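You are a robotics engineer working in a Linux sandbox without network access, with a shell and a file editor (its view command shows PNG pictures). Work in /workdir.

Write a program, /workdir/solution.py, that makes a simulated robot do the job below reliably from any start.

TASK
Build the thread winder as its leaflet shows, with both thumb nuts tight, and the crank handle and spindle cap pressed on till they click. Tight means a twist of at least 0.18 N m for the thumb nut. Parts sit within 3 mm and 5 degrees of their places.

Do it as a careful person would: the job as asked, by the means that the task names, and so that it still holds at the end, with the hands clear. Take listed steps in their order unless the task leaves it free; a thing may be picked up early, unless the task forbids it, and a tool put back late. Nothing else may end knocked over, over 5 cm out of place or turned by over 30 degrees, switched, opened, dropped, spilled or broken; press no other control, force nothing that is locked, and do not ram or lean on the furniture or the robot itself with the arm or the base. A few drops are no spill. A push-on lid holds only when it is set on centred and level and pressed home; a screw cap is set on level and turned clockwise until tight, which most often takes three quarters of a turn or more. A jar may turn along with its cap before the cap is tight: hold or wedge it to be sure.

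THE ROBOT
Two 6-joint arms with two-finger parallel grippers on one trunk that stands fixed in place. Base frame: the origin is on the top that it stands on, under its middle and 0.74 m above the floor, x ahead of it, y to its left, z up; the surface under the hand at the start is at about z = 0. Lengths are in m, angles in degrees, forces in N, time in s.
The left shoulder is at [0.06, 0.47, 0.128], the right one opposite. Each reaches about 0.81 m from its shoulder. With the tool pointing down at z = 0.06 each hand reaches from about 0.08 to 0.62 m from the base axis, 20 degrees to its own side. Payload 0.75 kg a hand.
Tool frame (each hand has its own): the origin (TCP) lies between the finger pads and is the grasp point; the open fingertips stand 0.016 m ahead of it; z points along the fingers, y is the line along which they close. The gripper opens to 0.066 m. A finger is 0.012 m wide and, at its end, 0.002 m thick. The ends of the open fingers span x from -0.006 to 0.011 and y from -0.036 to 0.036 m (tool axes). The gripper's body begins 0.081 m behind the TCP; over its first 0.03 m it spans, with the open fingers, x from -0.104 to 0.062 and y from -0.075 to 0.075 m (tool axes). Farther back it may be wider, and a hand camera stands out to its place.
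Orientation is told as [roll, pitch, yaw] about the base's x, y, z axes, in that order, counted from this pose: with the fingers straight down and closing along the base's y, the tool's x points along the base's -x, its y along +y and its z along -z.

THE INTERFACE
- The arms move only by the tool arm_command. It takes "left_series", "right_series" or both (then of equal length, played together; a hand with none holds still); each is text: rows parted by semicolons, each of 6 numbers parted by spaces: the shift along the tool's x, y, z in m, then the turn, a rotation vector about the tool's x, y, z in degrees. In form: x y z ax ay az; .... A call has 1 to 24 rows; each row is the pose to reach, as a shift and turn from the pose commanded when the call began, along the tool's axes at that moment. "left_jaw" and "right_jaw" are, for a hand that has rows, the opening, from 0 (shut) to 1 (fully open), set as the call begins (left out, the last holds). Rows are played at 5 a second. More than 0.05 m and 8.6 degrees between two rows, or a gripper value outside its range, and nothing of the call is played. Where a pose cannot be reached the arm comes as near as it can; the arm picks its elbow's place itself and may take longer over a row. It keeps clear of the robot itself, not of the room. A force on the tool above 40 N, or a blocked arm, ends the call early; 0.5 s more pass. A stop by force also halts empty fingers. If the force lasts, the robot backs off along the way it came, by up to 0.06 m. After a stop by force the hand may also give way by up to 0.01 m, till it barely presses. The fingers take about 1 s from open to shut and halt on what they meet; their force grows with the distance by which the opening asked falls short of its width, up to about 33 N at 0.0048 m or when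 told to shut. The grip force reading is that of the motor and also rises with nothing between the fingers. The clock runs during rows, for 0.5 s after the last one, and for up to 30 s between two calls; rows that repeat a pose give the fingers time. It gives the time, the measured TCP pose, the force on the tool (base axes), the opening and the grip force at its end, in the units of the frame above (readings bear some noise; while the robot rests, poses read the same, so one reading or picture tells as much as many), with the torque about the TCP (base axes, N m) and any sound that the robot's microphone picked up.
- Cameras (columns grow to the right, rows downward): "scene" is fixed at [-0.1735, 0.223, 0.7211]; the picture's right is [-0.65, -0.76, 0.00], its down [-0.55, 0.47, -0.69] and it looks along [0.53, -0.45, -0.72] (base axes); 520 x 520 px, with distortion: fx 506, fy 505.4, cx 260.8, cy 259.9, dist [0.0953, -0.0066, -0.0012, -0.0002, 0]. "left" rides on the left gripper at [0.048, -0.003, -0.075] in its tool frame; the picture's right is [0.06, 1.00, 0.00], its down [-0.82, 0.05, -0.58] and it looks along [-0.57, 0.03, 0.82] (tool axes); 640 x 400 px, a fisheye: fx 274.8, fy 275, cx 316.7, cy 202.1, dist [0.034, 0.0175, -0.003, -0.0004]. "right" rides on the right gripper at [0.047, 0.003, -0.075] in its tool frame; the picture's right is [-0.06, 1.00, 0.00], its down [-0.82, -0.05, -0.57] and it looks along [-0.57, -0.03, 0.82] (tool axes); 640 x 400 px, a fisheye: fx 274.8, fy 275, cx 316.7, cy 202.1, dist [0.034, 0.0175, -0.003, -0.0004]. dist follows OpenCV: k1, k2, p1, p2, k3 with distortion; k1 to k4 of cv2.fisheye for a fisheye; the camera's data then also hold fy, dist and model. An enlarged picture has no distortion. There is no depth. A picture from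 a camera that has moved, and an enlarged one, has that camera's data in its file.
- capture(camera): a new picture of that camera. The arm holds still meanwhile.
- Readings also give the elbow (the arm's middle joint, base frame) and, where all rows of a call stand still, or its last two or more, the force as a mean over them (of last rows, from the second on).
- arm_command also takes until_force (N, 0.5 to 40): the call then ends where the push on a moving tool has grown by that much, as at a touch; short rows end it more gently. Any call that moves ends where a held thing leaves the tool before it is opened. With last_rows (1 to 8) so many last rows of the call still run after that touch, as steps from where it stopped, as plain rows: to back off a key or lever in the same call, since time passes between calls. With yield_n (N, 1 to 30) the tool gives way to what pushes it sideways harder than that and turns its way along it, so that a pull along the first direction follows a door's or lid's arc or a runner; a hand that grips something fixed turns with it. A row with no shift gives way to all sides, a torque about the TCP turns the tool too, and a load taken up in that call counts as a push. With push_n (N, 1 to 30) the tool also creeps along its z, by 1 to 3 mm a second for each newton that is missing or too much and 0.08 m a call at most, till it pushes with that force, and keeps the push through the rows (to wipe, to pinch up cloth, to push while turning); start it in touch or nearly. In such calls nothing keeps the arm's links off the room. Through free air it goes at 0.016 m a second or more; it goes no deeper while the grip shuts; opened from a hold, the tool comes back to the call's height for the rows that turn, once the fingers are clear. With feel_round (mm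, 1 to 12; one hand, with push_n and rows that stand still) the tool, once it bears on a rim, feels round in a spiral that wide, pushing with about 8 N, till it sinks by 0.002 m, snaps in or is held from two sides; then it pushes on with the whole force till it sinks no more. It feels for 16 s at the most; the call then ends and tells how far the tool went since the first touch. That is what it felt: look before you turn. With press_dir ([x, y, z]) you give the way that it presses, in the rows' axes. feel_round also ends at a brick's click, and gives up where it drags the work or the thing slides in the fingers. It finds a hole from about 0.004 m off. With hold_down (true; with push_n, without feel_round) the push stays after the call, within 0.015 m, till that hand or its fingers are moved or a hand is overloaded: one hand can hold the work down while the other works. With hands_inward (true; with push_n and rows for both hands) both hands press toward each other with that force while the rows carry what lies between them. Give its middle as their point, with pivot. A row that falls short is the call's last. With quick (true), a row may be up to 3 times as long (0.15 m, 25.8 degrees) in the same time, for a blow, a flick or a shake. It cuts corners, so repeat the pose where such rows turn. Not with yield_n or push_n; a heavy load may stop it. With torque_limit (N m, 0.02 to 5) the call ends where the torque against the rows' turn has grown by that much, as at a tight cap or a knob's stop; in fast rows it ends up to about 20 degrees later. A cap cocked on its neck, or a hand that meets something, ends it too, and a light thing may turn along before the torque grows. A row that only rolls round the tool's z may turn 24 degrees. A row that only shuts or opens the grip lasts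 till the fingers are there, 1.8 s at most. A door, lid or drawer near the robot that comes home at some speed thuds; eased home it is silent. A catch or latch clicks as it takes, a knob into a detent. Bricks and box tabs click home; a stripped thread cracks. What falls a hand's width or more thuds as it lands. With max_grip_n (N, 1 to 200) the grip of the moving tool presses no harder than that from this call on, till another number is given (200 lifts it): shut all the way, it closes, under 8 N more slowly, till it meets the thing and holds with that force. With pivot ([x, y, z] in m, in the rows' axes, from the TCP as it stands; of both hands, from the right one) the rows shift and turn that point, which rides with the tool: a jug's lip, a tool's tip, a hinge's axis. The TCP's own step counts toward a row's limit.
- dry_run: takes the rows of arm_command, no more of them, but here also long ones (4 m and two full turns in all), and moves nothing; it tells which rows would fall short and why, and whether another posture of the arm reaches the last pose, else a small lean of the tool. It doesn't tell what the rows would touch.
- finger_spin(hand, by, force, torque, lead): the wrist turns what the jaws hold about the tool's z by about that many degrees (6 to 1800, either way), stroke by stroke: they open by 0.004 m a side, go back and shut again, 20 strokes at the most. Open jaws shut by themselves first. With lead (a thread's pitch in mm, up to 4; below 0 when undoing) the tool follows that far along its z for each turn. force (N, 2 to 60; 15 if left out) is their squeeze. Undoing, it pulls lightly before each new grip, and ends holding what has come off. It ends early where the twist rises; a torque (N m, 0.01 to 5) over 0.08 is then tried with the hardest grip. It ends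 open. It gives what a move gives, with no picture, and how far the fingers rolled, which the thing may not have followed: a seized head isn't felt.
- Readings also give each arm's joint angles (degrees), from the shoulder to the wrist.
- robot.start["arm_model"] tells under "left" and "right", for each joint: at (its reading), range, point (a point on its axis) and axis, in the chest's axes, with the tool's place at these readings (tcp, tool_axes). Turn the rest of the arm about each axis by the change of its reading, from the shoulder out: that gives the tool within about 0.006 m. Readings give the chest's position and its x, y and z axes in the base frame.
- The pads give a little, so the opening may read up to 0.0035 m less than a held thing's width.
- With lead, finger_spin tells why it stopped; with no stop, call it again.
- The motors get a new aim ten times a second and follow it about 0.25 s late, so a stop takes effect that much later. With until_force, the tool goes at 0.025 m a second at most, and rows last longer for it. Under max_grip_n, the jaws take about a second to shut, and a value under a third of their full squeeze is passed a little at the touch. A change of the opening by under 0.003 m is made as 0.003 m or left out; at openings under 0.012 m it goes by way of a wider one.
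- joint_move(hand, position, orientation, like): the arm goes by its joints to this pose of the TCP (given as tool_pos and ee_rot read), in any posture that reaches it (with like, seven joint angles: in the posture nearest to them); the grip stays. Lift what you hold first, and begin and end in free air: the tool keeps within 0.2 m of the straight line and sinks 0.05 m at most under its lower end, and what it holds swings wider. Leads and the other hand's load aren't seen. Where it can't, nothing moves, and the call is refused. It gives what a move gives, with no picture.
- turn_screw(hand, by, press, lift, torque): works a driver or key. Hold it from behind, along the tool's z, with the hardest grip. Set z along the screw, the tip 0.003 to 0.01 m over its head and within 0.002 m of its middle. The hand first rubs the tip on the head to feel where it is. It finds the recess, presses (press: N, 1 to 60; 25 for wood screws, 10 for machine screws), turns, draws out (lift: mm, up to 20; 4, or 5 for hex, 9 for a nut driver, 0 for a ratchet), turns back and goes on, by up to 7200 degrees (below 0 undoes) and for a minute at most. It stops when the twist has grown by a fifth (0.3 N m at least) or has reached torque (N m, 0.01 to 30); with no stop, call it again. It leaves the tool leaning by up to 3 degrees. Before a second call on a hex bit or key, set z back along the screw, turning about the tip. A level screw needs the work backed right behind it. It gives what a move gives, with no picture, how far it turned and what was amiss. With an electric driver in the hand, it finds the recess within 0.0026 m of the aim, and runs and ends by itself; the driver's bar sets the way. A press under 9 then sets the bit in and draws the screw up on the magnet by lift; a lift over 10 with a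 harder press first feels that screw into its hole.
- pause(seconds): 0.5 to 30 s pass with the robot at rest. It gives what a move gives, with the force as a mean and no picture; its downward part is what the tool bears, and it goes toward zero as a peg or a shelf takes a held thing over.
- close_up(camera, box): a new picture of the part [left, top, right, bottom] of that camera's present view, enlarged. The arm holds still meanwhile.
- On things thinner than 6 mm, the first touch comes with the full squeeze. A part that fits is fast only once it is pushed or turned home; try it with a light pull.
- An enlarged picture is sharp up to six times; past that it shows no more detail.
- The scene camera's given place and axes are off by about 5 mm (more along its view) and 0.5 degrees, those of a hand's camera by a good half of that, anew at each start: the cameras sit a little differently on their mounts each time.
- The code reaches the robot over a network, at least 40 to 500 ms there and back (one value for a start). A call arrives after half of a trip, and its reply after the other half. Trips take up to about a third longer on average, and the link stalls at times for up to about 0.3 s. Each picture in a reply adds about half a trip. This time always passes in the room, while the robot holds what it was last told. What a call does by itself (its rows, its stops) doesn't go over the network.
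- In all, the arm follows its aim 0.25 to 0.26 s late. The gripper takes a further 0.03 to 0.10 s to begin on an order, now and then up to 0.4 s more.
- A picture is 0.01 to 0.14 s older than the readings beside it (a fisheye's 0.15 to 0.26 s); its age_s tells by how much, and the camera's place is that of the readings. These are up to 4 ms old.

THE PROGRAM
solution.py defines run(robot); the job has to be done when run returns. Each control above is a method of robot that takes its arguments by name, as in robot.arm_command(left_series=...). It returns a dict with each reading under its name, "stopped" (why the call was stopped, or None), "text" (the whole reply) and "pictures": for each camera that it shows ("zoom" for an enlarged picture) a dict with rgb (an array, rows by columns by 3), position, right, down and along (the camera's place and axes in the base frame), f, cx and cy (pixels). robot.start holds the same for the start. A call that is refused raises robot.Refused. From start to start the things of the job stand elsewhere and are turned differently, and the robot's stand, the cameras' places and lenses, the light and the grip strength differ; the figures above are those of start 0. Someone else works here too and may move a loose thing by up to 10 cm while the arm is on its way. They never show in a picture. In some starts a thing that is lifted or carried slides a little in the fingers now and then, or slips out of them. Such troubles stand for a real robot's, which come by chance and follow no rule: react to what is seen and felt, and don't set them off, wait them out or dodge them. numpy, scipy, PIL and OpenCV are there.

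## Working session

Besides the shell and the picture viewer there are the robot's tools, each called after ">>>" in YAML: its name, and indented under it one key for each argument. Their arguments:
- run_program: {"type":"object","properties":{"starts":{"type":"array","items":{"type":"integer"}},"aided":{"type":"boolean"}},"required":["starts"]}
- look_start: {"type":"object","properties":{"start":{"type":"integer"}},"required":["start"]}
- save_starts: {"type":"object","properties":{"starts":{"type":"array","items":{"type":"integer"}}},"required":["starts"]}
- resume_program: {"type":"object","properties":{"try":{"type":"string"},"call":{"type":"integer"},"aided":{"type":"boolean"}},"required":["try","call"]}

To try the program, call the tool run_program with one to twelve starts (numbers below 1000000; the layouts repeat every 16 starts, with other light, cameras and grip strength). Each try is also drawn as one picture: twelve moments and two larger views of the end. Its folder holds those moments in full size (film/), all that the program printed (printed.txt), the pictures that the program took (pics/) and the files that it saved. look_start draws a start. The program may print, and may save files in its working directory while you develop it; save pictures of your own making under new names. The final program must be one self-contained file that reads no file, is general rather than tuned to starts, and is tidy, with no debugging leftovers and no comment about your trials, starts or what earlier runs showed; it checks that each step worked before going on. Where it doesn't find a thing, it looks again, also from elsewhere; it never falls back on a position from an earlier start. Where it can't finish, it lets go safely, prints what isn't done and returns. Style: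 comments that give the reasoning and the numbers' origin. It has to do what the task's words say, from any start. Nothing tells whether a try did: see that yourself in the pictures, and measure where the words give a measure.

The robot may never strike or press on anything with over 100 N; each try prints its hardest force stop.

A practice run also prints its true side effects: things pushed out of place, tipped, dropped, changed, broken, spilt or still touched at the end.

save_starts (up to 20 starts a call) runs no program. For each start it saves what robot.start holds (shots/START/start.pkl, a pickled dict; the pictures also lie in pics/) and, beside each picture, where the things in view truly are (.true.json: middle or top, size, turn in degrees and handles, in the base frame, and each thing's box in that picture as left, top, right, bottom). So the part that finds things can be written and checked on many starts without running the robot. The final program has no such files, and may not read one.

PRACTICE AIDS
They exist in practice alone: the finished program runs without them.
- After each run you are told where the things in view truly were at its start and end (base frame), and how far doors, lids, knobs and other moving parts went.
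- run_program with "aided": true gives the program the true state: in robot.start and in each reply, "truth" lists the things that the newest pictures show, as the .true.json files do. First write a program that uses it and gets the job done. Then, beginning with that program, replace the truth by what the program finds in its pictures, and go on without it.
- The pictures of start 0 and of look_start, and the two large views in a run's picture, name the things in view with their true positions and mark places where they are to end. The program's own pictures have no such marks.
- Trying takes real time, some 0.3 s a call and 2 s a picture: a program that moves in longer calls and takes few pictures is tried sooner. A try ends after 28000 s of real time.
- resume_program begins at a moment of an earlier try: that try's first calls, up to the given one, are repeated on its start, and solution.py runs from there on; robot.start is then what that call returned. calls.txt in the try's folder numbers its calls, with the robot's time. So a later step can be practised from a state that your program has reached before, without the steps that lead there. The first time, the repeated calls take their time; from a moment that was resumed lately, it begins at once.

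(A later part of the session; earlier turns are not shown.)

>>> run_program:
  starts: [102,103,104,105,106,107,108,109,110,111,99,93]
  aided: true

```text
start 102: the program ran to its end; ended at 302 s after 161 calls; force stops 0; side effects: none; picture: runs/046_start102/film.png
truly, at the start (base frame, m): winder base middle [0.231, -0.204, 0.033], turned -85.0 degrees; large red gear middle [0.151, 0.032, 0.026], turned -123.0 degrees; white gear middle [0.28, 0.025, 0.006], turned -119.0 degrees; green spindle gear middle [0.435, 0.04, 0.05], turned -94.0 degrees; bridge plate middle [0.374, -0.184, 0.014], turned -102.0 degrees; spacer sleeve middle [0.346, 0.045, 0.009], turned -96.0 degrees; spacer sleeve middle [0.431, -0.035, 0.009], turned -112.0 degrees; empty yellow core middle [0.317, -0.399, 0.031], turned -97.0 degrees; thread guide middle [0.338, -0.446, 0.036], turned -77.0 degrees; tension disc middle [0.463, -0.259, 0.005], turned -92.0 degrees; tension disc middle [0.374, -0.392, 0.005], turned -104.0 degrees; teal thread spool middle [0.438, -0.442, 0.046], turned -123.0 degrees; thumb nut middle [0.462, -0.142, 0.007], turned 88.0 degrees; thumb nut middle [0.448, -0.212, 0.007], turned 96.0 degrees; crank handle middle [0.191, -0.436, 0.019], turned -101.0 degrees; spindle cap middle [0.263, -0.438, 0.008], turned 64.0 degrees
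truly, at the end (base frame, m): winder base middle [0.231, -0.204, 0.033], turned -85.0 degrees; large red gear middle [0.225, -0.121, 0.044], turned -63.0 degrees; white gear middle [0.229, -0.181, 0.024], turned 83.0 degrees; green spindle gear middle [0.233, -0.223, 0.068], turned -100.0 degrees; bridge plate middle [0.374, -0.184, 0.014], turned -102.0 degrees; spacer sleeve middle [0.346, 0.045, 0.009], turned -96.0 degrees; spacer sleeve middle [0.431, -0.035, 0.009], turned -112.0 degrees; empty yellow core middle [0.317, -0.399, 0.031], turned -97.0 degrees; thread guide middle [0.338, -0.446, 0.036], turned -77.0 degrees; tension disc middle [0.463, -0.259, 0.005], turned -92.0 degrees; tension disc middle [0.374, -0.392, 0.005], turned -104.0 degrees; teal thread spool middle [0.438, -0.442, 0.046], turned -123.0 degrees; thumb nut middle [0.462, -0.142, 0.007], turned 88.0 degrees; thumb nut middle [0.448, -0.212, 0.007], turned 96.0 degrees; crank handle middle [0.191, -0.436, 0.019], turned -101.0 degrees; spindle cap middle [0.263, -0.438, 0.008], turned 64.0 degrees
sleeve: a pose on the way is out of reach
sleeve: a pose on the way is out of reach
sleeve: a pose on the way is out of reach
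sleeve: a pose on the way is out of reach
sleeve: a pose on the way is out of reach
failed ^
  File "solution.py", line 1656, in mount
    raise Trouble(f"the {name} could not be mounted")
<run_path>.Trouble: the sleeve could not be mounted

sleeve [-100.9  135.9  -16. ] yaw 0; sleeve [-208.9  213.6  -16. ] yaw 0; bridge [ 32.1 143.8 -23.1] yaw -17; thumb nut [ 95.5 235.2 -40.6] yaw 0; thumb nut [-31.1 215.1 -40.6] yaw 0; core [181.6  68.3 -43.8] yaw 0; crank [328.3 -65.5 -58.8] yaw -16; cap [ 215.7   11.1 -107.3] yaw 0; tension disc [ 66.9 161.8 -16. ] yaw 0; tension disc [ 66.9 161.8 -25. ] yaw 0; thread guide [159.8 127.2 -16. ] yaw 8; spool [129.9 154.6 -16. ] yaw 0

start 103: the program ran to its end; ended at 1719 s after 915 calls; force stops 0; side effects: none; picture: runs/046_start103/film.png
truly, at the start (base frame, m): winder base middle [0.221, -0.215, 0.033], turned -75.0 degrees; large red gear middle [0.196, 0.023, 0.026], turned -99.0 degrees; white gear middle [0.336, 0.014, 0.006], turned -100.0 degrees; green spindle gear middle [0.446, 0.085, 0.05], turned -78.0 degrees; bridge plate middle [0.385, -0.201, 0.014], turned -99.0 degrees; spacer sleeve middle [0.433, -0.039, 0.009], turned -102.0 degrees; spacer sleeve middle [0.396, -0.051, 0.009], turned -99.0 degrees; empty yellow core middle [0.414, -0.407, 0.031], turned -93.0 degrees; thread guide middle [0.339, -0.451, 0.036], turned -107.0 degrees; tension disc middle [0.395, -0.347, 0.005], turned -113.0 degrees; tension disc middle [0.463, -0.389, 0.005], turned -82.0 degrees; teal thread spool middle [0.43, -0.474, 0.046], turned -95.0 degrees; thumb nut middle [0.456, -0.149, 0.007], turned 75.0 degrees; thumb nut middle [0.46, -0.207, 0.007], turned 76.0 degrees; crank handle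 middle [0.226, -0.44, 0.019], turned -76.0 degrees; spindle cap middle [0.296, -0.492, 0.008], turned 86.0 degrees
truly, at the end (base frame, m): winder base middle [0.221, -0.215, 0.033], turned -75.0 degrees; large red gear middle [0.2, -0.135, 0.044], turned -112.0 degrees; white gear middle [0.216, -0.193, 0.024], turned 116.0 degrees; green spindle gear middle [0.226, -0.234, 0.068], turned -61.0 degrees; bridge plate middle [0.211, -0.176, 0.037], turned -75.0 degrees; spacer sleeve middle [0.236, -0.27, 0.024], turned -75.0 degrees; spacer sleeve middle [0.187, -0.082, 0.024], turned -40.0 degrees; empty yellow core middle [0.227, -0.234, 0.076], turned -109.0 degrees; thread guide middle [0.204, -0.312, 0.052], turned -76.0 degrees; tension disc middle [0.22, -0.351, 0.021], turned -144.0 degrees; tension disc middle [0.22, -0.351, 0.03], turned -173.0 degrees; teal thread spool middle [0.282, -0.327, 0.062], turned -66.0 degrees; thumb nut middle [0.187, -0.082, 0.047], turned -54.0 degrees; thumb nut middle [0.236, -0.27, 0.047], turned -41.0 degrees; crank handle middle [0.196, -0.117, 0.078], turned -76.0 degrees; spindle cap middle [0.226, -0.234, 0.116], turned 86.0 degrees
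all in place

start 104: the program ran to its end; ended at 1751 s after 1012 calls; force stops 0; side effects: none; picture: runs/046_start104/film.png
truly, at the start (base frame, m): winder base middle [0.238, -0.214, 0.033], turned -70.0 degrees; large red gear middle [0.139, 0.012, 0.026], turned -92.0 degrees; white gear middle [0.302, 0.047, 0.006], turned -60.0 degrees; green spindle gear middle [0.49, 0.042, 0.05], turned -93.0 degrees; bridge plate middle [0.394, -0.193, 0.014], turned -92.0 degrees; spacer sleeve middle [0.395, 0.042, 0.009], turned -117.0 degrees; spacer sleeve middle [0.376, -0.026, 0.009], turned -126.0 degrees; empty yellow core middle [0.37, -0.469, 0.031], turned -71.0 degrees; thread guide middle [0.345, -0.418, 0.036], turned -119.0 degrees; tension disc middle [0.39, -0.357, 0.005], turned -76.0 degrees; tension disc middle [0.457, -0.347, 0.005], turned -89.0 degrees; teal thread spool middle [0.429, -0.468, 0.046], turned -61.0 degrees; thumb nut middle [0.46, -0.132, 0.007], turned 84.0 degrees; thumb nut middle [0.456, -0.232, 0.007], turned 79.0 degrees; crank handle middle [0.211, -0.46, 0.019], turned -52.0 degrees; spindle cap middle [0.388, -0.402, 0.008], turned 85.0 degrees
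truly, at the end (base frame, m): winder base middle [0.238, -0.214, 0.033], turned -70.0 degrees; large red gear middle [0.209, -0.136, 0.044], turned -2.0 degrees; white gear middle [0.23, -0.193, 0.024], turned -148.0 degrees; green spindle gear middle [0.245, -0.232, 0.068], turned -55.0 degrees; bridge plate middle [0.224, -0.177, 0.037], turned -70.0 degrees; spacer sleeve middle [0.258, -0.268, 0.024], turned -67.0 degrees; spacer sleeve middle [0.191, -0.085, 0.024], turned -74.0 degrees; empty yellow core middle [0.245, -0.232, 0.076], turned -5.0 degrees; thread guide middle [0.23, -0.313, 0.052], turned -69.0 degrees; tension disc middle [0.25, -0.35, 0.021], turned -89.0 degrees; tension disc middle [0.25, -0.35, 0.03], turned 112.0 degrees; teal thread spool middle [0.309, -0.32, 0.062], turned -25.0 degrees; thumb nut middle [0.258, -0.268, 0.047], turned -62.0 degrees; thumb nut middle [0.19, -0.085, 0.047], turned -46.0 degrees; crank handle middle [0.203, -0.119, 0.078], turned -68.0 degrees; spindle cap middle [0.245, -0.232, 0.116], turned 109.0 degrees
white gear: the white gear is not where it should be
thread guide: the thread guide slipped out of the fingers
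all in place

start 105: the program ran to its end; ended at 1629 s after 971 calls; force stops 0; side effects: none; picture: runs/046_start105/film.png
truly, at the start (base frame, m): winder base middle [0.25, -0.213, 0.033], turned -91.0 degrees; large red gear middle [0.217, 0.026, 0.026], turned -108.0 degrees; white gear middle [0.322, 0.019, 0.006], turned -67.0 degrees; green spindle gear middle [0.396, 0.057, 0.05], turned -92.0 degrees; bridge plate middle [0.37, -0.182, 0.014], turned -83.0 degrees; spacer sleeve middle [0.462, -0.019, 0.009], turned -73.0 degrees; spacer sleeve middle [0.459, -0.085, 0.009], turned -85.0 degrees; empty yellow core middle [0.332, -0.475, 0.031], turned -56.0 degrees; thread guide middle [0.352, -0.334, 0.036], turned -81.0 degrees; tension disc middle [0.437, -0.279, 0.005], turned -95.0 degrees; tension disc middle [0.39, -0.448, 0.005], turned -79.0 degrees; teal thread spool middle [0.397, -0.392, 0.046], turned -83.0 degrees; thumb nut middle [0.439, -0.137, 0.007], turned 110.0 degrees; thumb nut middle [0.452, -0.201, 0.007], turned 71.0 degrees; crank handle middle [0.234, -0.471, 0.019], turned -79.0 degrees; spindle cap middle [0.281, -0.5, 0.008], turned 96.0 degrees
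truly, at the end (base frame, m): winder base middle [0.251, -0.213, 0.033], turned -91.0 degrees; large red gear middle [0.251, -0.131, 0.044], turned -113.0 degrees; white gear middle [0.251, -0.191, 0.024], turned 146.0 degrees; green spindle gear middle [0.25, -0.233, 0.068], turned -105.0 degrees; bridge plate middle [0.251, -0.174, 0.037], turned -91.0 degrees; spacer sleeve middle [0.25, -0.271, 0.024], turned -60.0 degrees; spacer sleeve middle [0.252, -0.076, 0.024], turned -176.0 degrees; empty yellow core middle [0.251, -0.233, 0.076], turned -1.0 degrees; thread guide middle [0.208, -0.303, 0.052], turned 89.0 degrees; tension disc middle [0.213, -0.345, 0.03], turned 174.0 degrees; tension disc middle [0.213, -0.345, 0.021], turned 161.0 degrees; teal thread spool middle [0.279, -0.338, 0.062], turned -70.0 degrees; thumb nut middle [0.252, -0.076, 0.047], turned 54.0 degrees; thumb nut middle [0.25, -0.271, 0.047], turned 36.0 degrees; crank handle middle [0.252, -0.112, 0.078], turned -91.0 degrees; spindle cap middle [0.25, -0.233, 0.117], turned 171.0 degrees
bridge: the bridge slipped out of the fingers
thumb nut: the thumb nut slipped out of the fingers
cap [-0.2 -1.   1.7] yaw 0

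start 106: the program ran to its end; ended at 1664 s after 918 calls; force stops 0; side effects: none; picture: runs/046_start106/film.png
truly, at the start (base frame, m): winder base middle [0.267, -0.218, 0.033], turned -83.0 degrees; large red gear middle [0.107, -0.067, 0.026], turned -71.0 degrees; white gear middle [0.369, 0.011, 0.006], turned -101.0 degrees; green spindle gear middle [0.44, 0.088, 0.05], turned -115.0 degrees; bridge plate middle [0.396, -0.193, 0.014], turned -89.0 degrees; spacer sleeve middle [0.441, 0.035, 0.009], turned -100.0 degrees; spacer sleeve middle [0.463, -0.071, 0.009], turned -116.0 degrees; empty yellow core middle [0.303, -0.437, 0.031], turned -66.0 degrees; thread guide middle [0.374, -0.354, 0.036], turned -121.0 degrees; tension disc middle [0.457, -0.26, 0.005], turned -81.0 degrees; tension disc middle [0.442, -0.344, 0.005], turned -55.0 degrees; teal thread spool middle [0.406, -0.512, 0.046], turned -72.0 degrees; thumb nut middle [0.456, -0.133, 0.007], turned 87.0 degrees; thumb nut middle [0.458, -0.192, 0.007], turned 98.0 degrees; crank handle middle [0.201, -0.462, 0.019], turned -123.0 degrees; spindle cap middle [0.259, -0.496, 0.008], turned 102.0 degrees
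truly, at the end (base frame, m): winder base middle [0.267, -0.218, 0.033], turned -82.0 degrees; large red gear middle [0.256, -0.136, 0.044], turned 0.0 degrees; white gear middle [0.264, -0.195, 0.024], turned 109.0 degrees; green spindle gear middle [0.269, -0.237, 0.068], turned -128.0 degrees; bridge plate middle [0.262, -0.178, 0.037], turned -83.0 degrees; spacer sleeve middle [0.249, -0.081, 0.024], turned 148.0 degrees; spacer sleeve middle [0.274, -0.275, 0.024], turned -33.0 degrees; empty yellow core middle [0.27, -0.237, 0.076], turned -28.0 degrees; thread guide middle [0.237, -0.312, 0.052], turned 98.0 degrees; tension disc middle [0.249, -0.353, 0.03], turned 77.0 degrees; tension disc middle [0.249, -0.353, 0.021], turned 119.0 degrees; teal thread spool middle [0.313, -0.336, 0.062], turned -48.0 degrees; thumb nut middle [0.249, -0.082, 0.047], turned -34.0 degrees; thumb nut middle [0.274, -0.275, 0.047], turned -17.0 degrees; crank handle middle [0.254, -0.117, 0.078], turned -84.0 degrees; spindle cap middle [0.269, -0.237, 0.116], turned 141.0 degrees
spool [-1.9 -1.8  0. ] yaw 0

start 107: the program ran to its end; ended at 1814 s after 902 calls; force stops 0; side effects: none; picture: runs/046_start107/film.png
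truly, at the start (base frame, m): winder base middle [0.224, -0.249, 0.033], turned -94.0 degrees; large red gear middle [0.162, -0.01, 0.026], turned -79.0 degrees; white gear middle [0.342, 0.007, 0.006], turned -105.0 degrees; green spindle gear middle [0.454, 0.081, 0.05], turned -82.0 degrees; bridge plate middle [0.366, -0.233, 0.014], turned -94.0 degrees; spacer sleeve middle [0.462, 0.006, 0.009], turned -56.0 degrees; spacer sleeve middle [0.414, -0.066, 0.009], turned -125.0 degrees; empty yellow core middle [0.258, -0.447, 0.031], turned -85.0 degrees; thread guide middle [0.424, -0.389, 0.036], turned -68.0 degrees; tension disc middle [0.446, -0.234, 0.005], turned -105.0 degrees; tension disc middle [0.353, -0.421, 0.005], turned -83.0 degrees; teal thread spool middle [0.333, -0.514, 0.046], turned -81.0 degrees; thumb nut middle [0.332, -0.07, 0.007], turned 98.0 degrees; thumb nut middle [0.429, -0.164, 0.007], turned 98.0 degrees; crank handle middle [0.207, -0.478, 0.019], turned -103.0 degrees; spindle cap middle [0.196, -0.541, 0.008], turned 61.0 degrees
truly, at the end (base frame, m): winder base middle [0.224, -0.249, 0.033], turned -94.0 degrees; large red gear middle [0.23, -0.166, 0.044], turned -131.0 degrees; white gear middle [0.225, -0.226, 0.024], turned 97.0 degrees; green spindle gear middle [0.223, -0.268, 0.068], turned -80.0 degrees; bridge plate middle [0.227, -0.209, 0.037], turned -94.0 degrees; spacer sleeve middle [0.22, -0.306, 0.024], turned -46.0 degrees; spacer sleeve middle [0.234, -0.112, 0.024], turned -100.0 degrees; empty yellow core middle [0.223, -0.268, 0.076], turned -30.0 degrees; thread guide middle [0.176, -0.335, 0.052], turned 85.0 degrees; tension disc middle [0.179, -0.378, 0.03], turned -155.0 degrees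; tension disc middle [0.179, -0.378, 0.021], turned -72.0 degrees; teal thread spool middle [0.246, -0.374, 0.062], turned -41.0 degrees; thumb nut middle [0.234, -0.112, 0.047], turned 80.0 degrees; thumb nut middle [0.22, -0.306, 0.047], turned -27.0 degrees; crank handle middle [0.231, -0.148, 0.078], turned -93.0 degrees; spindle cap middle [0.223, -0.268, 0.116], turned 147.0 degrees
all in place

start 108: the program ran to its end; ended at 1702 s after 979 calls; force stops 0; side effects: none; picture: runs/046_start108/film.png
truly, at the start (base frame, m): winder base middle [0.266, -0.23, 0.033], turned -94.0 degrees; large red gear middle [0.241, -0.007, 0.026], turned -88.0 degrees; white gear middle [0.389, -0.048, 0.006], turned -110.0 degrees; green spindle gear middle [0.49, 0.038, 0.05], turned -101.0 degrees; bridge plate middle [0.378, -0.206, 0.014], turned -90.0 degrees; spacer sleeve middle [0.427, 0.041, 0.009], turned -68.0 degrees; spacer sleeve middle [0.379, 0.023, 0.009], turned -102.0 degrees; empty yellow core middle [0.267, -0.426, 0.031], turned -62.0 degrees; thread guide middle [0.409, -0.416, 0.036], turned -82.0 degrees; tension disc middle [0.456, -0.273, 0.005], turned -86.0 degrees; tension disc middle [0.454, -0.409, 0.005], turned -111.0 degrees; teal thread spool middle [0.368, -0.529, 0.046], turned -53.0 degrees; thumb nut middle [0.44, -0.152, 0.007], turned 74.0 degrees; thumb nut middle [0.46, -0.214, 0.007], turned 92.0 degrees; crank handle middle [0.21, -0.443, 0.019], turned -111.0 degrees; spindle cap middle [0.32, -0.458, 0.008], turned 103.0 degrees
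truly, at the end (base frame, m): winder base middle [0.266, -0.23, 0.033], turned -94.0 degrees; large red gear middle [0.271, -0.148, 0.044], turned -83.0 degrees; white gear middle [0.268, -0.208, 0.024], turned 95.0 degrees; green spindle gear middle [0.265, -0.25, 0.068], turned -109.0 degrees; bridge plate middle [0.268, -0.191, 0.037], turned -94.0 degrees; spacer sleeve middle [0.262, -0.288, 0.024], turned -68.0 degrees; spacer sleeve middle [0.275, -0.093, 0.024], turned 57.0 degrees; empty yellow core middle [0.265, -0.25, 0.076], turned -21.0 degrees; thread guide middle [0.218, -0.317, 0.052], turned 87.0 degrees; tension disc middle [0.222, -0.359, 0.03], turned 108.0 degrees; tension disc middle [0.222, -0.359, 0.021], turned 36.0 degrees; teal thread spool middle [0.288, -0.356, 0.062], turned -11.0 degrees; thumb nut middle [0.275, -0.093, 0.047], turned -72.0 degrees; thumb nut middle [0.262, -0.288, 0.047], turned -6.0 degrees; crank handle middle [0.273, -0.129, 0.078], turned -94.0 degrees; spindle cap middle [0.265, -0.25, 0.116], turned 176.0 degrees
thread guide: the thread guide slipped out of the fingers
all in place

start 109: the program ran to its end; ended at 1729 s after 1022 calls; force stops 0; side effects: none; picture: runs/046_start109/film.png
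truly, at the start (base frame, m): winder base middle [0.238, -0.231, 0.033], turned -71.0 degrees; large red gear middle [0.166, 0.026, 0.026], turned -108.0 degrees; white gear middle [0.36, -0.019, 0.006], turned -83.0 degrees; green spindle gear middle [0.474, 0.069, 0.05], turned -108.0 degrees; bridge plate middle [0.39, -0.185, 0.014], turned -90.0 degrees; spacer sleeve middle [0.356, 0.064, 0.009], turned -107.0 degrees; spacer sleeve middle [0.417, -0.026, 0.009], turned -87.0 degrees; empty yellow core middle [0.282, -0.432, 0.031], turned -65.0 degrees; thread guide middle [0.458, -0.405, 0.036], turned -102.0 degrees; tension disc middle [0.456, -0.28, 0.005], turned -91.0 degrees; tension disc middle [0.343, -0.469, 0.005], turned -123.0 degrees; teal thread spool middle [0.419, -0.482, 0.046], turned -94.0 degrees; thumb nut middle [0.462, -0.157, 0.007], turned 85.0 degrees; thumb nut middle [0.408, -0.326, 0.007], turned 73.0 degrees; crank handle middle [0.203, -0.469, 0.019], turned -88.0 degrees; spindle cap middle [0.377, -0.415, 0.008], turned 77.0 degrees
truly, at the end (base frame, m): winder base middle [0.238, -0.231, 0.033], turned -71.0 degrees; large red gear middle [0.212, -0.153, 0.044], turned -49.0 degrees; white gear middle [0.231, -0.21, 0.024], turned -150.0 degrees; green spindle gear middle [0.245, -0.25, 0.068], turned -86.0 degrees; bridge plate middle [0.225, -0.193, 0.037], turned -71.0 degrees; spacer sleeve middle [0.194, -0.101, 0.024], turned 76.0 degrees; spacer sleeve middle [0.257, -0.286, 0.024], turned -27.0 degrees; empty yellow core middle [0.245, -0.249, 0.076], turned -32.0 degrees; thread guide middle [0.227, -0.33, 0.052], turned 109.0 degrees; tension disc middle [0.247, -0.367, 0.03], turned 77.0 degrees; tension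 disc middle [0.247, -0.368, 0.021], turned -150.0 degrees; teal thread spool middle [0.307, -0.339, 0.062], turned -61.0 degrees; thumb nut middle [0.257, -0.286, 0.047], turned -28.0 degrees; thumb nut middle [0.194, -0.101, 0.047], turned 134.0 degrees; crank handle middle [0.206, -0.135, 0.078], turned -71.0 degrees; spindle cap middle [0.245, -0.25, 0.116], turned 95.0 degrees
all in place

start 110: the program ran to its end; ended at 1521 s after 949 calls; force stops 0; side effects: none; picture: runs/046_start110/film.png
truly, at the start (base frame, m): winder base middle [0.223, -0.222, 0.033], turned -103.0 degrees; large red gear middle [0.141, 0.027, 0.026], turned -102.0 degrees; white gear middle [0.291, 0.028, 0.006], turned -59.0 degrees; green spindle gear middle [0.426, 0.08, 0.05], turned -72.0 degrees; bridge plate middle [0.381, -0.194, 0.014], turned -81.0 degrees; spacer sleeve middle [0.391, 0.011, 0.009], turned -83.0 degrees; spacer sleeve middle [0.454, -0.058, 0.009], turned -92.0 degrees; empty yellow core middle [0.258, -0.429, 0.031], turned -71.0 degrees; thread guide middle [0.379, -0.451, 0.036], turned -114.0 degrees; tension disc middle [0.455, -0.293, 0.005], turned -94.0 degrees; tension disc middle [0.459, -0.244, 0.005], turned -93.0 degrees; teal thread spool middle [0.371, -0.363, 0.046], turned -81.0 degrees; thumb nut middle [0.456, -0.139, 0.007], turned 99.0 degrees; thumb nut middle [0.452, -0.192, 0.007], turned 85.0 degrees; crank handle middle [0.183, -0.458, 0.019], turned -95.0 degrees; spindle cap middle [0.278, -0.532, 0.008], turned 88.0 degrees
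truly, at the end (base frame, m): winder base middle [0.223, -0.222, 0.033], turned -103.0 degrees; large red gear middle [0.242, -0.141, 0.044], turned -66.0 degrees; white gear middle [0.228, -0.2, 0.024], turned 133.0 degrees; green spindle gear middle [0.219, -0.241, 0.068], turned -59.0 degrees; bridge plate middle [0.232, -0.182, 0.037], turned -103.0 degrees; spacer sleeve middle [0.254, -0.088, 0.024], turned 174.0 degrees; spacer sleeve middle [0.21, -0.278, 0.024], turned -107.0 degrees; empty yellow core middle [0.219, -0.24, 0.076], turned -24.0 degrees; thread guide middle [0.162, -0.3, 0.052], turned -103.0 degrees; tension disc middle [0.158, -0.342, 0.021], turned 163.0 degrees; tension disc middle [0.158, -0.342, 0.03], turned 72.0 degrees; teal thread spool middle [0.224, -0.349, 0.062], turned -65.0 degrees; thumb nut middle [0.21, -0.278, 0.047], turned -79.0 degrees; thumb nut middle [0.254, -0.088, 0.047], turned 8.0 degrees; crank handle middle [0.246, -0.123, 0.078], turned -104.0 degrees; spindle cap middle [0.219, -0.241, 0.116], turned 151.0 degrees
all in place

start 111: the program ran to its end; ended at 1686 s after 969 calls; force stops 0; side effects: none; picture: runs/046_start111/film.png
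truly, at the start (base frame, m): winder base middle [0.22, -0.219, 0.033], turned -108.0 degrees; large red gear middle [0.243, 0.033, 0.026], turned -104.0 degrees; white gear middle [0.39, -0.024, 0.006], turned -99.0 degrees; green spindle gear middle [0.407, 0.046, 0.05], turned -103.0 degrees; bridge plate middle [0.376, -0.251, 0.014], turned -85.0 degrees; spacer sleeve middle [0.473, 0.024, 0.009], turned -89.0 degrees; spacer sleeve middle [0.455, -0.077, 0.009], turned -91.0 degrees; empty yellow core middle [0.233, -0.422, 0.031], turned -68.0 degrees; thread guide middle [0.354, -0.437, 0.036], turned -98.0 degrees; tension disc middle [0.454, -0.264, 0.005], turned -79.0 degrees; tension disc middle [0.455, -0.315, 0.005], turned -86.0 degrees; teal thread spool middle [0.411, -0.42, 0.046], turned -95.0 degrees; thumb nut middle [0.382, -0.094, 0.007], turned 115.0 degrees; thumb nut middle [0.44, -0.123, 0.007], turned 108.0 degrees; crank handle middle [0.204, -0.497, 0.019], turned -76.0 degrees; spindle cap middle [0.33, -0.489, 0.008], turned 66.0 degrees
truly, at the end (base frame, m): winder base middle [0.22, -0.219, 0.033], turned -108.0 degrees; large red gear middle [0.245, -0.141, 0.044], turned -115.0 degrees; white gear middle [0.227, -0.198, 0.024], turned 106.0 degrees; green spindle gear middle [0.214, -0.238, 0.068], turned -93.0 degrees; bridge plate middle [0.232, -0.181, 0.037], turned -108.0 degrees; spacer sleeve middle [0.202, -0.274, 0.024], turned -92.0 degrees; spacer sleeve middle [0.262, -0.089, 0.024], turned -109.0 degrees; empty yellow core middle [0.214, -0.238, 0.076], turned -26.0 degrees; thread guide middle [0.152, -0.292, 0.052], turned -107.0 degrees; tension disc middle [0.145, -0.334, 0.021], turned 83.0 degrees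; tension disc middle [0.145, -0.334, 0.03], turned 63.0 degrees; teal thread spool middle [0.211, -0.347, 0.062], turned -69.0 degrees; thumb nut middle [0.262, -0.089, 0.047], turned 123.0 degrees; thumb nut middle [0.202, -0.274, 0.047], turned 63.0 degrees; crank handle middle [0.251, -0.123, 0.078], turned -110.0 degrees; spindle cap middle [0.214, -0.238, 0.116], turned -147.0 degrees
all in place

start 99: the program ran to its end; ended at 1727 s after 973 calls; force stops 0; side effects: none; picture: runs/046_start99/film.png
truly, at the start (base frame, m): winder base middle [0.243, -0.222, 0.033], turned -79.0 degrees; large red gear middle [0.212, 0.0, 0.026], turned -92.0 degrees; white gear middle [0.326, 0.007, 0.006], turned -70.0 degrees; green spindle gear middle [0.463, 0.077, 0.05], turned -59.0 degrees; bridge plate middle [0.399, -0.163, 0.014], turned -88.0 degrees; spacer sleeve middle [0.443, 0.008, 0.009], turned -127.0 degrees; spacer sleeve middle [0.478, -0.071, 0.009], turned -88.0 degrees; empty yellow core middle [0.194, -0.469, 0.031], turned -69.0 degrees; thread guide middle [0.409, -0.462, 0.036], turned -76.0 degrees; tension disc middle [0.467, -0.251, 0.005], turned -77.0 degrees; tension disc middle [0.469, -0.402, 0.005], turned -98.0 degrees; teal thread spool middle [0.379, -0.342, 0.046], turned -54.0 degrees; thumb nut middle [0.464, -0.15, 0.007], turned 81.0 degrees; thumb nut middle [0.472, -0.197, 0.007], turned 87.0 degrees; crank handle middle [0.339, -0.505, 0.019], turned -125.0 degrees; spindle cap middle [0.315, -0.43, 0.008], turned 52.0 degrees
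truly, at the end (base frame, m): winder base middle [0.243, -0.222, 0.033], turned -79.0 degrees; large red gear middle [0.227, -0.141, 0.044], turned -101.0 degrees; white gear middle [0.238, -0.2, 0.024], turned 157.0 degrees; green spindle gear middle [0.246, -0.242, 0.068], turned -66.0 degrees; bridge plate middle [0.236, -0.182, 0.037], turned -79.0 degrees; spacer sleeve middle [0.217, -0.087, 0.024], turned 138.0 degrees; spacer sleeve middle [0.254, -0.279, 0.024], turned -3.0 degrees; empty yellow core middle [0.246, -0.241, 0.076], turned -14.0 degrees; thread guide middle [0.409, -0.462, 0.036], turned -76.0 degrees; tension disc middle [0.23, -0.347, 0.031], turned 141.0 degrees; tension disc middle [0.469, -0.402, 0.005], turned -98.0 degrees; teal thread spool middle [0.379, -0.342, 0.046], turned -54.0 degrees; thumb nut middle [0.217, -0.088, 0.047], turned 32.0 degrees; thumb nut middle [0.253, -0.279, 0.047], turned -23.0 degrees; crank handle middle [0.224, -0.122, 0.078], turned -81.0 degrees; spindle cap middle [0.246, -0.242, 0.116], turned 137.0 degrees
thumb nut: the thumb nut slipped out of the fingers
tension disc: the tension disc slipped out of the fingers
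tension disc: the tension disc is out of reach
tension disc: the tension disc is out of reach
tension disc: the tension disc is not where it should be
tension disc: the tension disc is out of reach
failed le "solution.py", line 1656, in mount
    raise Trouble(f"the {name} could not be mounted")
<run_path>.Trouble: the tension disc could not be mounted

tension disc [-12.6  -0.9  -4. ] yaw 0; tension disc [-12.6  -0.9 -13. ] yaw 0; thread guide [176.6 158.9 -16. ] yaw 3; spool [ 18.5  79.7 -16. ] yaw 0

start 93: the program ran to its end; ended at 1679 s after 944 calls; force stops 0; side effects: none; picture: runs/046_start93/film.png
truly, at the start (base frame, m): winder base middle [0.238, -0.231, 0.033], turned -71.0 degrees; large red gear middle [0.166, 0.026, 0.026], turned -108.0 degrees; white gear middle [0.36, -0.019, 0.006], turned -83.0 degrees; green spindle gear middle [0.474, 0.068, 0.05], turned -108.0 degrees; bridge plate middle [0.39, -0.185, 0.014], turned -90.0 degrees; spacer sleeve middle [0.356, 0.064, 0.009], turned -107.0 degrees; spacer sleeve middle [0.417, -0.026, 0.009], turned -87.0 degrees; empty yellow core middle [0.282, -0.432, 0.031], turned -65.0 degrees; thread guide middle [0.458, -0.405, 0.036], turned -102.0 degrees; tension disc middle [0.456, -0.28, 0.005], turned -92.0 degrees; tension disc middle [0.343, -0.469, 0.005], turned -123.0 degrees; teal thread spool middle [0.419, -0.482, 0.046], turned -94.0 degrees; thumb nut middle [0.462, -0.157, 0.007], turned 85.0 degrees; thumb nut middle [0.408, -0.326, 0.007], turned 73.0 degrees; crank handle middle [0.203, -0.469, 0.019], turned -88.0 degrees; spindle cap middle [0.376, -0.415, 0.008], turned 77.0 degrees
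truly, at the end (base frame, m): winder base middle [0.238, -0.231, 0.033], turned -71.0 degrees; large red gear middle [0.212, -0.153, 0.044], turned -50.0 degrees; white gear middle [0.231, -0.21, 0.024], turned -150.0 degrees; green spindle gear middle [0.244, -0.25, 0.068], turned -87.0 degrees; bridge plate middle [0.225, -0.193, 0.037], turned -71.0 degrees; spacer sleeve middle [0.194, -0.101, 0.024], turned 77.0 degrees; spacer sleeve middle [0.256, -0.285, 0.024], turned -28.0 degrees; empty yellow core middle [0.245, -0.25, 0.076], turned -32.0 degrees; thread guide middle [0.227, -0.33, 0.052], turned 108.0 degrees; tension disc middle [0.246, -0.368, 0.03], turned 107.0 degrees; tension disc middle [0.246, -0.368, 0.021], turned -150.0 degrees; teal thread spool middle [0.307, -0.339, 0.062], turned -61.0 degrees; thumb nut middle [0.256, -0.286, 0.047], turned -17.0 degrees; thumb nut middle [0.194, -0.102, 0.047], turned 130.0 degrees; crank handle middle [0.206, -0.135, 0.078], turned -72.0 degrees; spindle cap middle [0.244, -0.25, 0.116], turned 141.0 degrees
all in place
```

```bash
cd /workdir; grep -n "TROUBLE" runs/046_start102/log.txt; n=$(grep -n "TROUBLE" runs/046_start102/log.txt | head -1 | cut -d: -f1); sed -n "$((n-25)),$((n+12))p" runs/046_start102/log.txt | sed 's/  */ /g' | cut -c1-220; echo; tail -20 runs/046_start102/log.txt | cut -c1-200
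```

```text
203:  TROUBLE sleeve a pose on the way is out of reach call 154
205:  TROUBLE sleeve a pose on the way is out of reach call 155
207:  TROUBLE sleeve a pose on the way is out of reach call 156
209:  TROUBLE sleeve a pose on the way is out of reach call 157
211:  TROUBLE sleeve a pose on the way is out of reach call 158
 play 3 t 260.6 F [1.0, 1.7, 0.7] gap 51.9 off [ 0.06 0.09 -0.33 0.01 0.29 0.03] 
 down 8.2 [-0.56 -0.84 9.11 0.04 -0.02 -0. ]
 play 3 t 262.2 F [-0.8, -1.3, -0.9] gap 51.9 off [ 0.05 -0.03 -0. 0.08 -0.11 -0.11] 
 down 3.7 [-0.03 -0.76 3.79 -0.16 0.04 0.12]
 play 3 t 263.7 F [-0.1, -2.1, 1.5] gap 51.9 off [ 0.05 -0.02 -0.26 0.03 0.22 -0.23] 
 down -0.8 [-0.55 -0.92 0.39 -0.07 -0. 0.23]
 play 3 t 265.2 F [-1.8, -1.3, 6.2] gap 51.9 off [ 0.02 -0.19 -0.27 0.1 0.31 -0.21] 
 down -2.0 [-0.56 -0.95 0.28 -0.16 0.04 0.14]
 fit white gear 1 share 0.74 n 167 moved [-0.07 -0.05 0.14 0.21 -0.19 -0.02] sd [0.16 0.26 0.27 0.3 0.34 0.2 ]
 snap 17 white gear
 down [-0.63 -1. 0.42 0.05 -0.15 0.12]
 play 1 t 268.8 F [-1.1, -1.5, 2.5] gap 63.0 off [ 0.09 -0.16 -0.29 0.01 0.04 -0.11] 
 play 6 t 271.0 F [-0.3, -2.8, -1.3] gap 63.0 off [-0.03 -0.19 0.48 0.19 -0.27 -0.02] 
 fit base 1 share 0.77 n 415 moved [-0.14 0.01 0.26 -0.01 0.07 0.01] sd [0.4 0.15 0.43 0.21 0.18 0.13]
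 snap 18 base
 fit white gear 1 share 0.87 n 170 moved [-0.07 -0.14 0.2 -0.07 0.02 -0.01] sd [0.2 0.32 0.45 0.45 0.46 0.24]
 snap 19 white gear
 placed white gear [-0.5 -0.97 0.93 0.1 -0.12 0.2 ]
=== step 3 sleeve call 148 t 273.6 cpu 40
 choose sleeve score 7.2 grip,pitch,turn,end,src,dst [ 0. 0. 60. 120. 13.57 7.59] at [344.95 41.34 0.52]
 route rise 45 spare 6.0 ends [28.04 32.9 ]
 play 14 t 283.9 F [-7.1, -11.5, -2.8] gap 33.9 off [ 0.23 -0.53 0.74 -0.03 -0.18 0.28] 
 play 14 t 287.7 F [-4.5, -5.9, 0.1] gap 33.9 off [ 0.1 -1.02 2.42 -0.12 -1.03 0.14] 
 fit sleeve 1 share 0.81 n 164 moved [ 1.69 2.96 1.43 0.28 -0.15 0. ] sd [0.23 0.27 0.86 0.43 0.43 0. ]
 snap 20 sleeve
 TROUBLE sleeve a pose on the way is out of reach call 154
 play 1 t 291.2 F [-2.3, -4.9, 0.5] gap 44.1 off [ 0.07 -0.65 1.65 -0.12 -0.63 0.12] 
 TROUBLE sleeve a pose on the way is out of reach call 155
 play 1 t 292.6 F [-2.7, -4.2, -1.3] gap 54.0 off [ 0.06 -0.79 1.92 -0.12 -0.86 0.11] 
 TROUBLE sleeve a pose on the way is out of reach call 156
 play 1 t 293.9 F [2.0, 3.7, -2.3] gap 63.9 off [ 0.05 -1.2 4.9 -0.1 -2.73 0.15] 
 TROUBLE sleeve a pose on the way is out of reach call 157
 play 1 t 295.1 F [1.6, 2.1, -2.9] gap 63.9 off [ 0.04 -1.53 5.47 -0.11 -3.08 0.13] 
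 TROUBLE sleeve a pose on the way is out of reach call 158
Traceback (most recent call last):
 File "solution.py", line 1712, in dev_run
 b.mount(places[k])
 ~~~~~~~^^^^^^^^^^^

  TROUBLE sleeve a pose on the way is out of reach call 154
      play 1 t 291.2 F [-2.3, -4.9, 0.5] gap 44.1 off [ 0.07 -0.65  1.65 -0.12 -0.63  0.12] 
  TROUBLE sleeve a pose on the way is out of reach call 155
      play 1 t 292.6 F [-2.7, -4.2, -1.3] gap 54.0 off [ 0.06 -0.79  1.92 -0.12 -0.86  0.11] 
  TROUBLE sleeve a pose on the way is out of reach call 156
      play 1 t 293.9 F [2.0, 3.7, -2.3] gap 63.9 off [ 0.05 -1.2   4.9  -0.1  -2.73  0.15] 
  TROUBLE sleeve a pose on the way is out of reach call 157
      play 1 t 295.1 F [1.6, 2.1, -2.9] gap 63.9 off [ 0.04 -1.53  5.47 -0.11 -3.08  0.13] 
  TROUBLE sleeve a pose on the way is out of reach call 158
Traceback (most recent call last):
  File "solution.py", line 1712, in dev_run
    b.mount(places[k])
    ~~~~~~~^^^^^^^^^^^
  File "solution.py", line 1656, in mount
    raise Trouble(f"the {name} could not be mounted")
<run_path>.Trouble: the sleeve could not be mounted

    route rise 150 spare 18.3 ends [23.08 99.  ]
      play 18 t 299.7 F [7.2, 5.6, 4.6] gap 63.9 off [ 0.17  0.25 -0.22 -0.02 -0.32 -0.39] 
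JUDGE sleeve [-100.9  135.9  -16. ] yaw 0; sleeve [-208.9  213.6  -16. ] yaw 0; bridge [ 32.1 143.8 -23.1] yaw -17; thumb nut [ 95.5 235.2 -40.6] yaw 0; thumb nut [-31.1 215.1 -40.6] yaw 0; core [181.
```

```bash
cd /workdir; grep -n "TROUBLE\|TRUE MOVE\|SLIDE" runs/046_start99/log.txt| sed 's/  */ /g' | cut -c1-200; n=$(grep -n "TROUBLE tension" runs/046_start99/log.txt | head -1 | cut -d: -f1); sed -n "$((n-30)),$((n+3))p" runs/046_start99/log.txt | sed 's/  */ /g' | cut -c1-220
```

```text
215: SLIDE sleeve -3.0 true [0.215, -0.07, 0.073] [0.065, 0.082] in travel call 165 gap 14.6
659: SLIDE thumb nut -15.9 true [0.471, -0.198, 0.007] [0.0, 0.013] in pick call 438 gap 0.0
660: TROUBLE thumb nut the thumb nut slipped out of the fingers call 438
1289: SLIDE tension disc 3.5 true [0.234, -0.354, 0.046] [0.04, 0.052] in insert call 839 gap 28.6
1298: SLIDE tension disc 4.6 true [0.233, -0.357, 0.043] [0.033, 0.053] in insert call 843 gap 26.200000000000003
1301: SLIDE tension disc 12.3 true [0.234, -0.351, 0.05] [0.031, 0.069] in insert call 844 gap 12.7
1302: TROUBLE tension disc the tension disc slipped out of the fingers call 844
1336: TROUBLE tension disc the tension disc is out of reach call 874
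1367: TROUBLE tension disc the tension disc is out of reach call 903
1414: TROUBLE tension disc the tension disc is not where it should be call 938
1448: TROUBLE tension disc the tension disc is out of reach call 968
 play 3 t 1430.8 F [1.1, -0.1, -2.0] gap 28.6 off [ 0.24 0.12 -0.09 -0.17 -0.12 0.37] 
 settle [1.13] sag [-0.31 0.38 0.54 0.13 0.14 -0.21]
 play 3 t 1432.0 F [-0.1, -0.3, 8.8] gap 28.6 off [ 0.21 -0.21 -0.21 -0.21 0.24 0.47] 
 down 22.6 [ 0.51 0.94 24.38 0.15 -0.28 -0.17]
 play 3 t 1433.2 F [-5.4, -3.8, 11.0] gap 28.6 off [ 0.23 -0.73 -0.3 -0.34 0.69 0.28] 
 down 18.1 [ 0.89 0.59 22.1 0.19 -0.49 0.06]
 play 3 t 1434.5 F [0.1, -1.4, 0.0] gap 28.6 off [ 0.05 -0.42 0.2 -0.06 -0.31 -0.03] 
 settle [0.55] sag [-0.31 0.38 0.54 0.13 0.14 -0.21]
 play 3 t 1435.7 F [-2.6, -2.1, 6.8] gap 28.6 off [ 0. -0.38 -0.17 0.11 0.21 -0.25] 
 down 20.6 [ 1.28 0.96 22.61 0.29 -0.1 0.15]
 play 3 t 1437.0 F [-5.3, -3.7, 19.2] gap 28.6 off [-0.03 -0.74 -0.42 0.07 0.92 -0.17] 
 down 16.1 [ 1.65 0.4 20.42 0.17 -0.17 -0.05]
 play 3 t 1438.2 F [1.3, 0.9, 0.6] gap 28.6 off [ 0.17 -0.22 -0.08 0.07 -0.28 0.19] 
 settle [2.24] sag [-0.31 0.38 0.54 0.13 0.14 -0.21]
 play 3 t 1439.4 F [-0.9, -1.7, 10.7] gap 28.6 off [ 0.41 -0.44 -0.44 -0.23 0.2 0.6 ] 
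 down 18.9 [-0.09 3.24 22.46 0.6 -0.52 -0.08]
 play 3 t 1440.7 F [-3.2, -1.1, 15.8] gap 28.6 off [ 0.41 -0.5 -0.59 -0.39 0.05 0.35] 
 SLIDE tension disc 3.5 true [0.234, -0.354, 0.046] [0.04, 0.052] in insert call 839 gap 28.6
 down 14.4 [ 1.14 4.75 18.93 0.84 -0.77 0.29]
 play 3 t 1441.9 F [1.8, -0.2, 0.2] gap 28.6 off [-0.14 -0.31 0.17 0.16 -0.18 -0.16] 
 settle [0.17] sag [-0.31 0.38 0.54 0.13 0.14 -0.21]
 play 3 t 1443.2 F [1.9, 0.8, 4.0] gap 28.6 off [ 0.4 -0.08 -0.17 -0.49 0.12 0.54] 
 down 17.4 [ 0.62 2.1 18.66 0.01 -0.43 0.15]
 play 3 t 1444.4 F [-3.0, -5.2, 12.3] gap 28.6 off [ 0.21 -0.59 -0.32 -0.36 0.71 0.55] 
 down 12.9 [ 0.99 1.47 16.54 0.11 -0.46 -0.23]
 play 3 t 1445.6 F [0.4, -4.9, 1.2] gap 26.2 off [ 0.08 -0.2 -0.14 -0.56 0.1 0.53] 
 SLIDE tension disc 4.6 true [0.233, -0.357, 0.043] [0.033, 0.053] in insert call 843 gap 26.200000000000003
 down 8.4 [ 1.75 1.48 9.99 0.09 -0.53 -0.09]
 play 3 t 1446.9 F [0.8, -1.3, -3.6] gap 12.7 off [-0.06 0.03 -0.18 -0.28 -0.25 -0.09] 
 SLIDE tension disc 12.3 true [0.234, -0.351, 0.05] [0.031, 0.069] in insert call 844 gap 12.7
 TROUBLE tension disc the tension disc slipped out of the fingers call 844
 play 1 t 1448.3 F [-1.0, -0.3, -0.2] gap 22.7 off [-0.03 0.04 -0.19 -0.3 -0.06 -0.14] 
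 play 6 t 1450.1 F [0.9, 0.7, 0.1] gap 22.7 off [ 0.3 0.09 0.04 -0.06 -0.49 0.39] 
 route rise 150 spare 3.8 ends [22.83 99. ]
```

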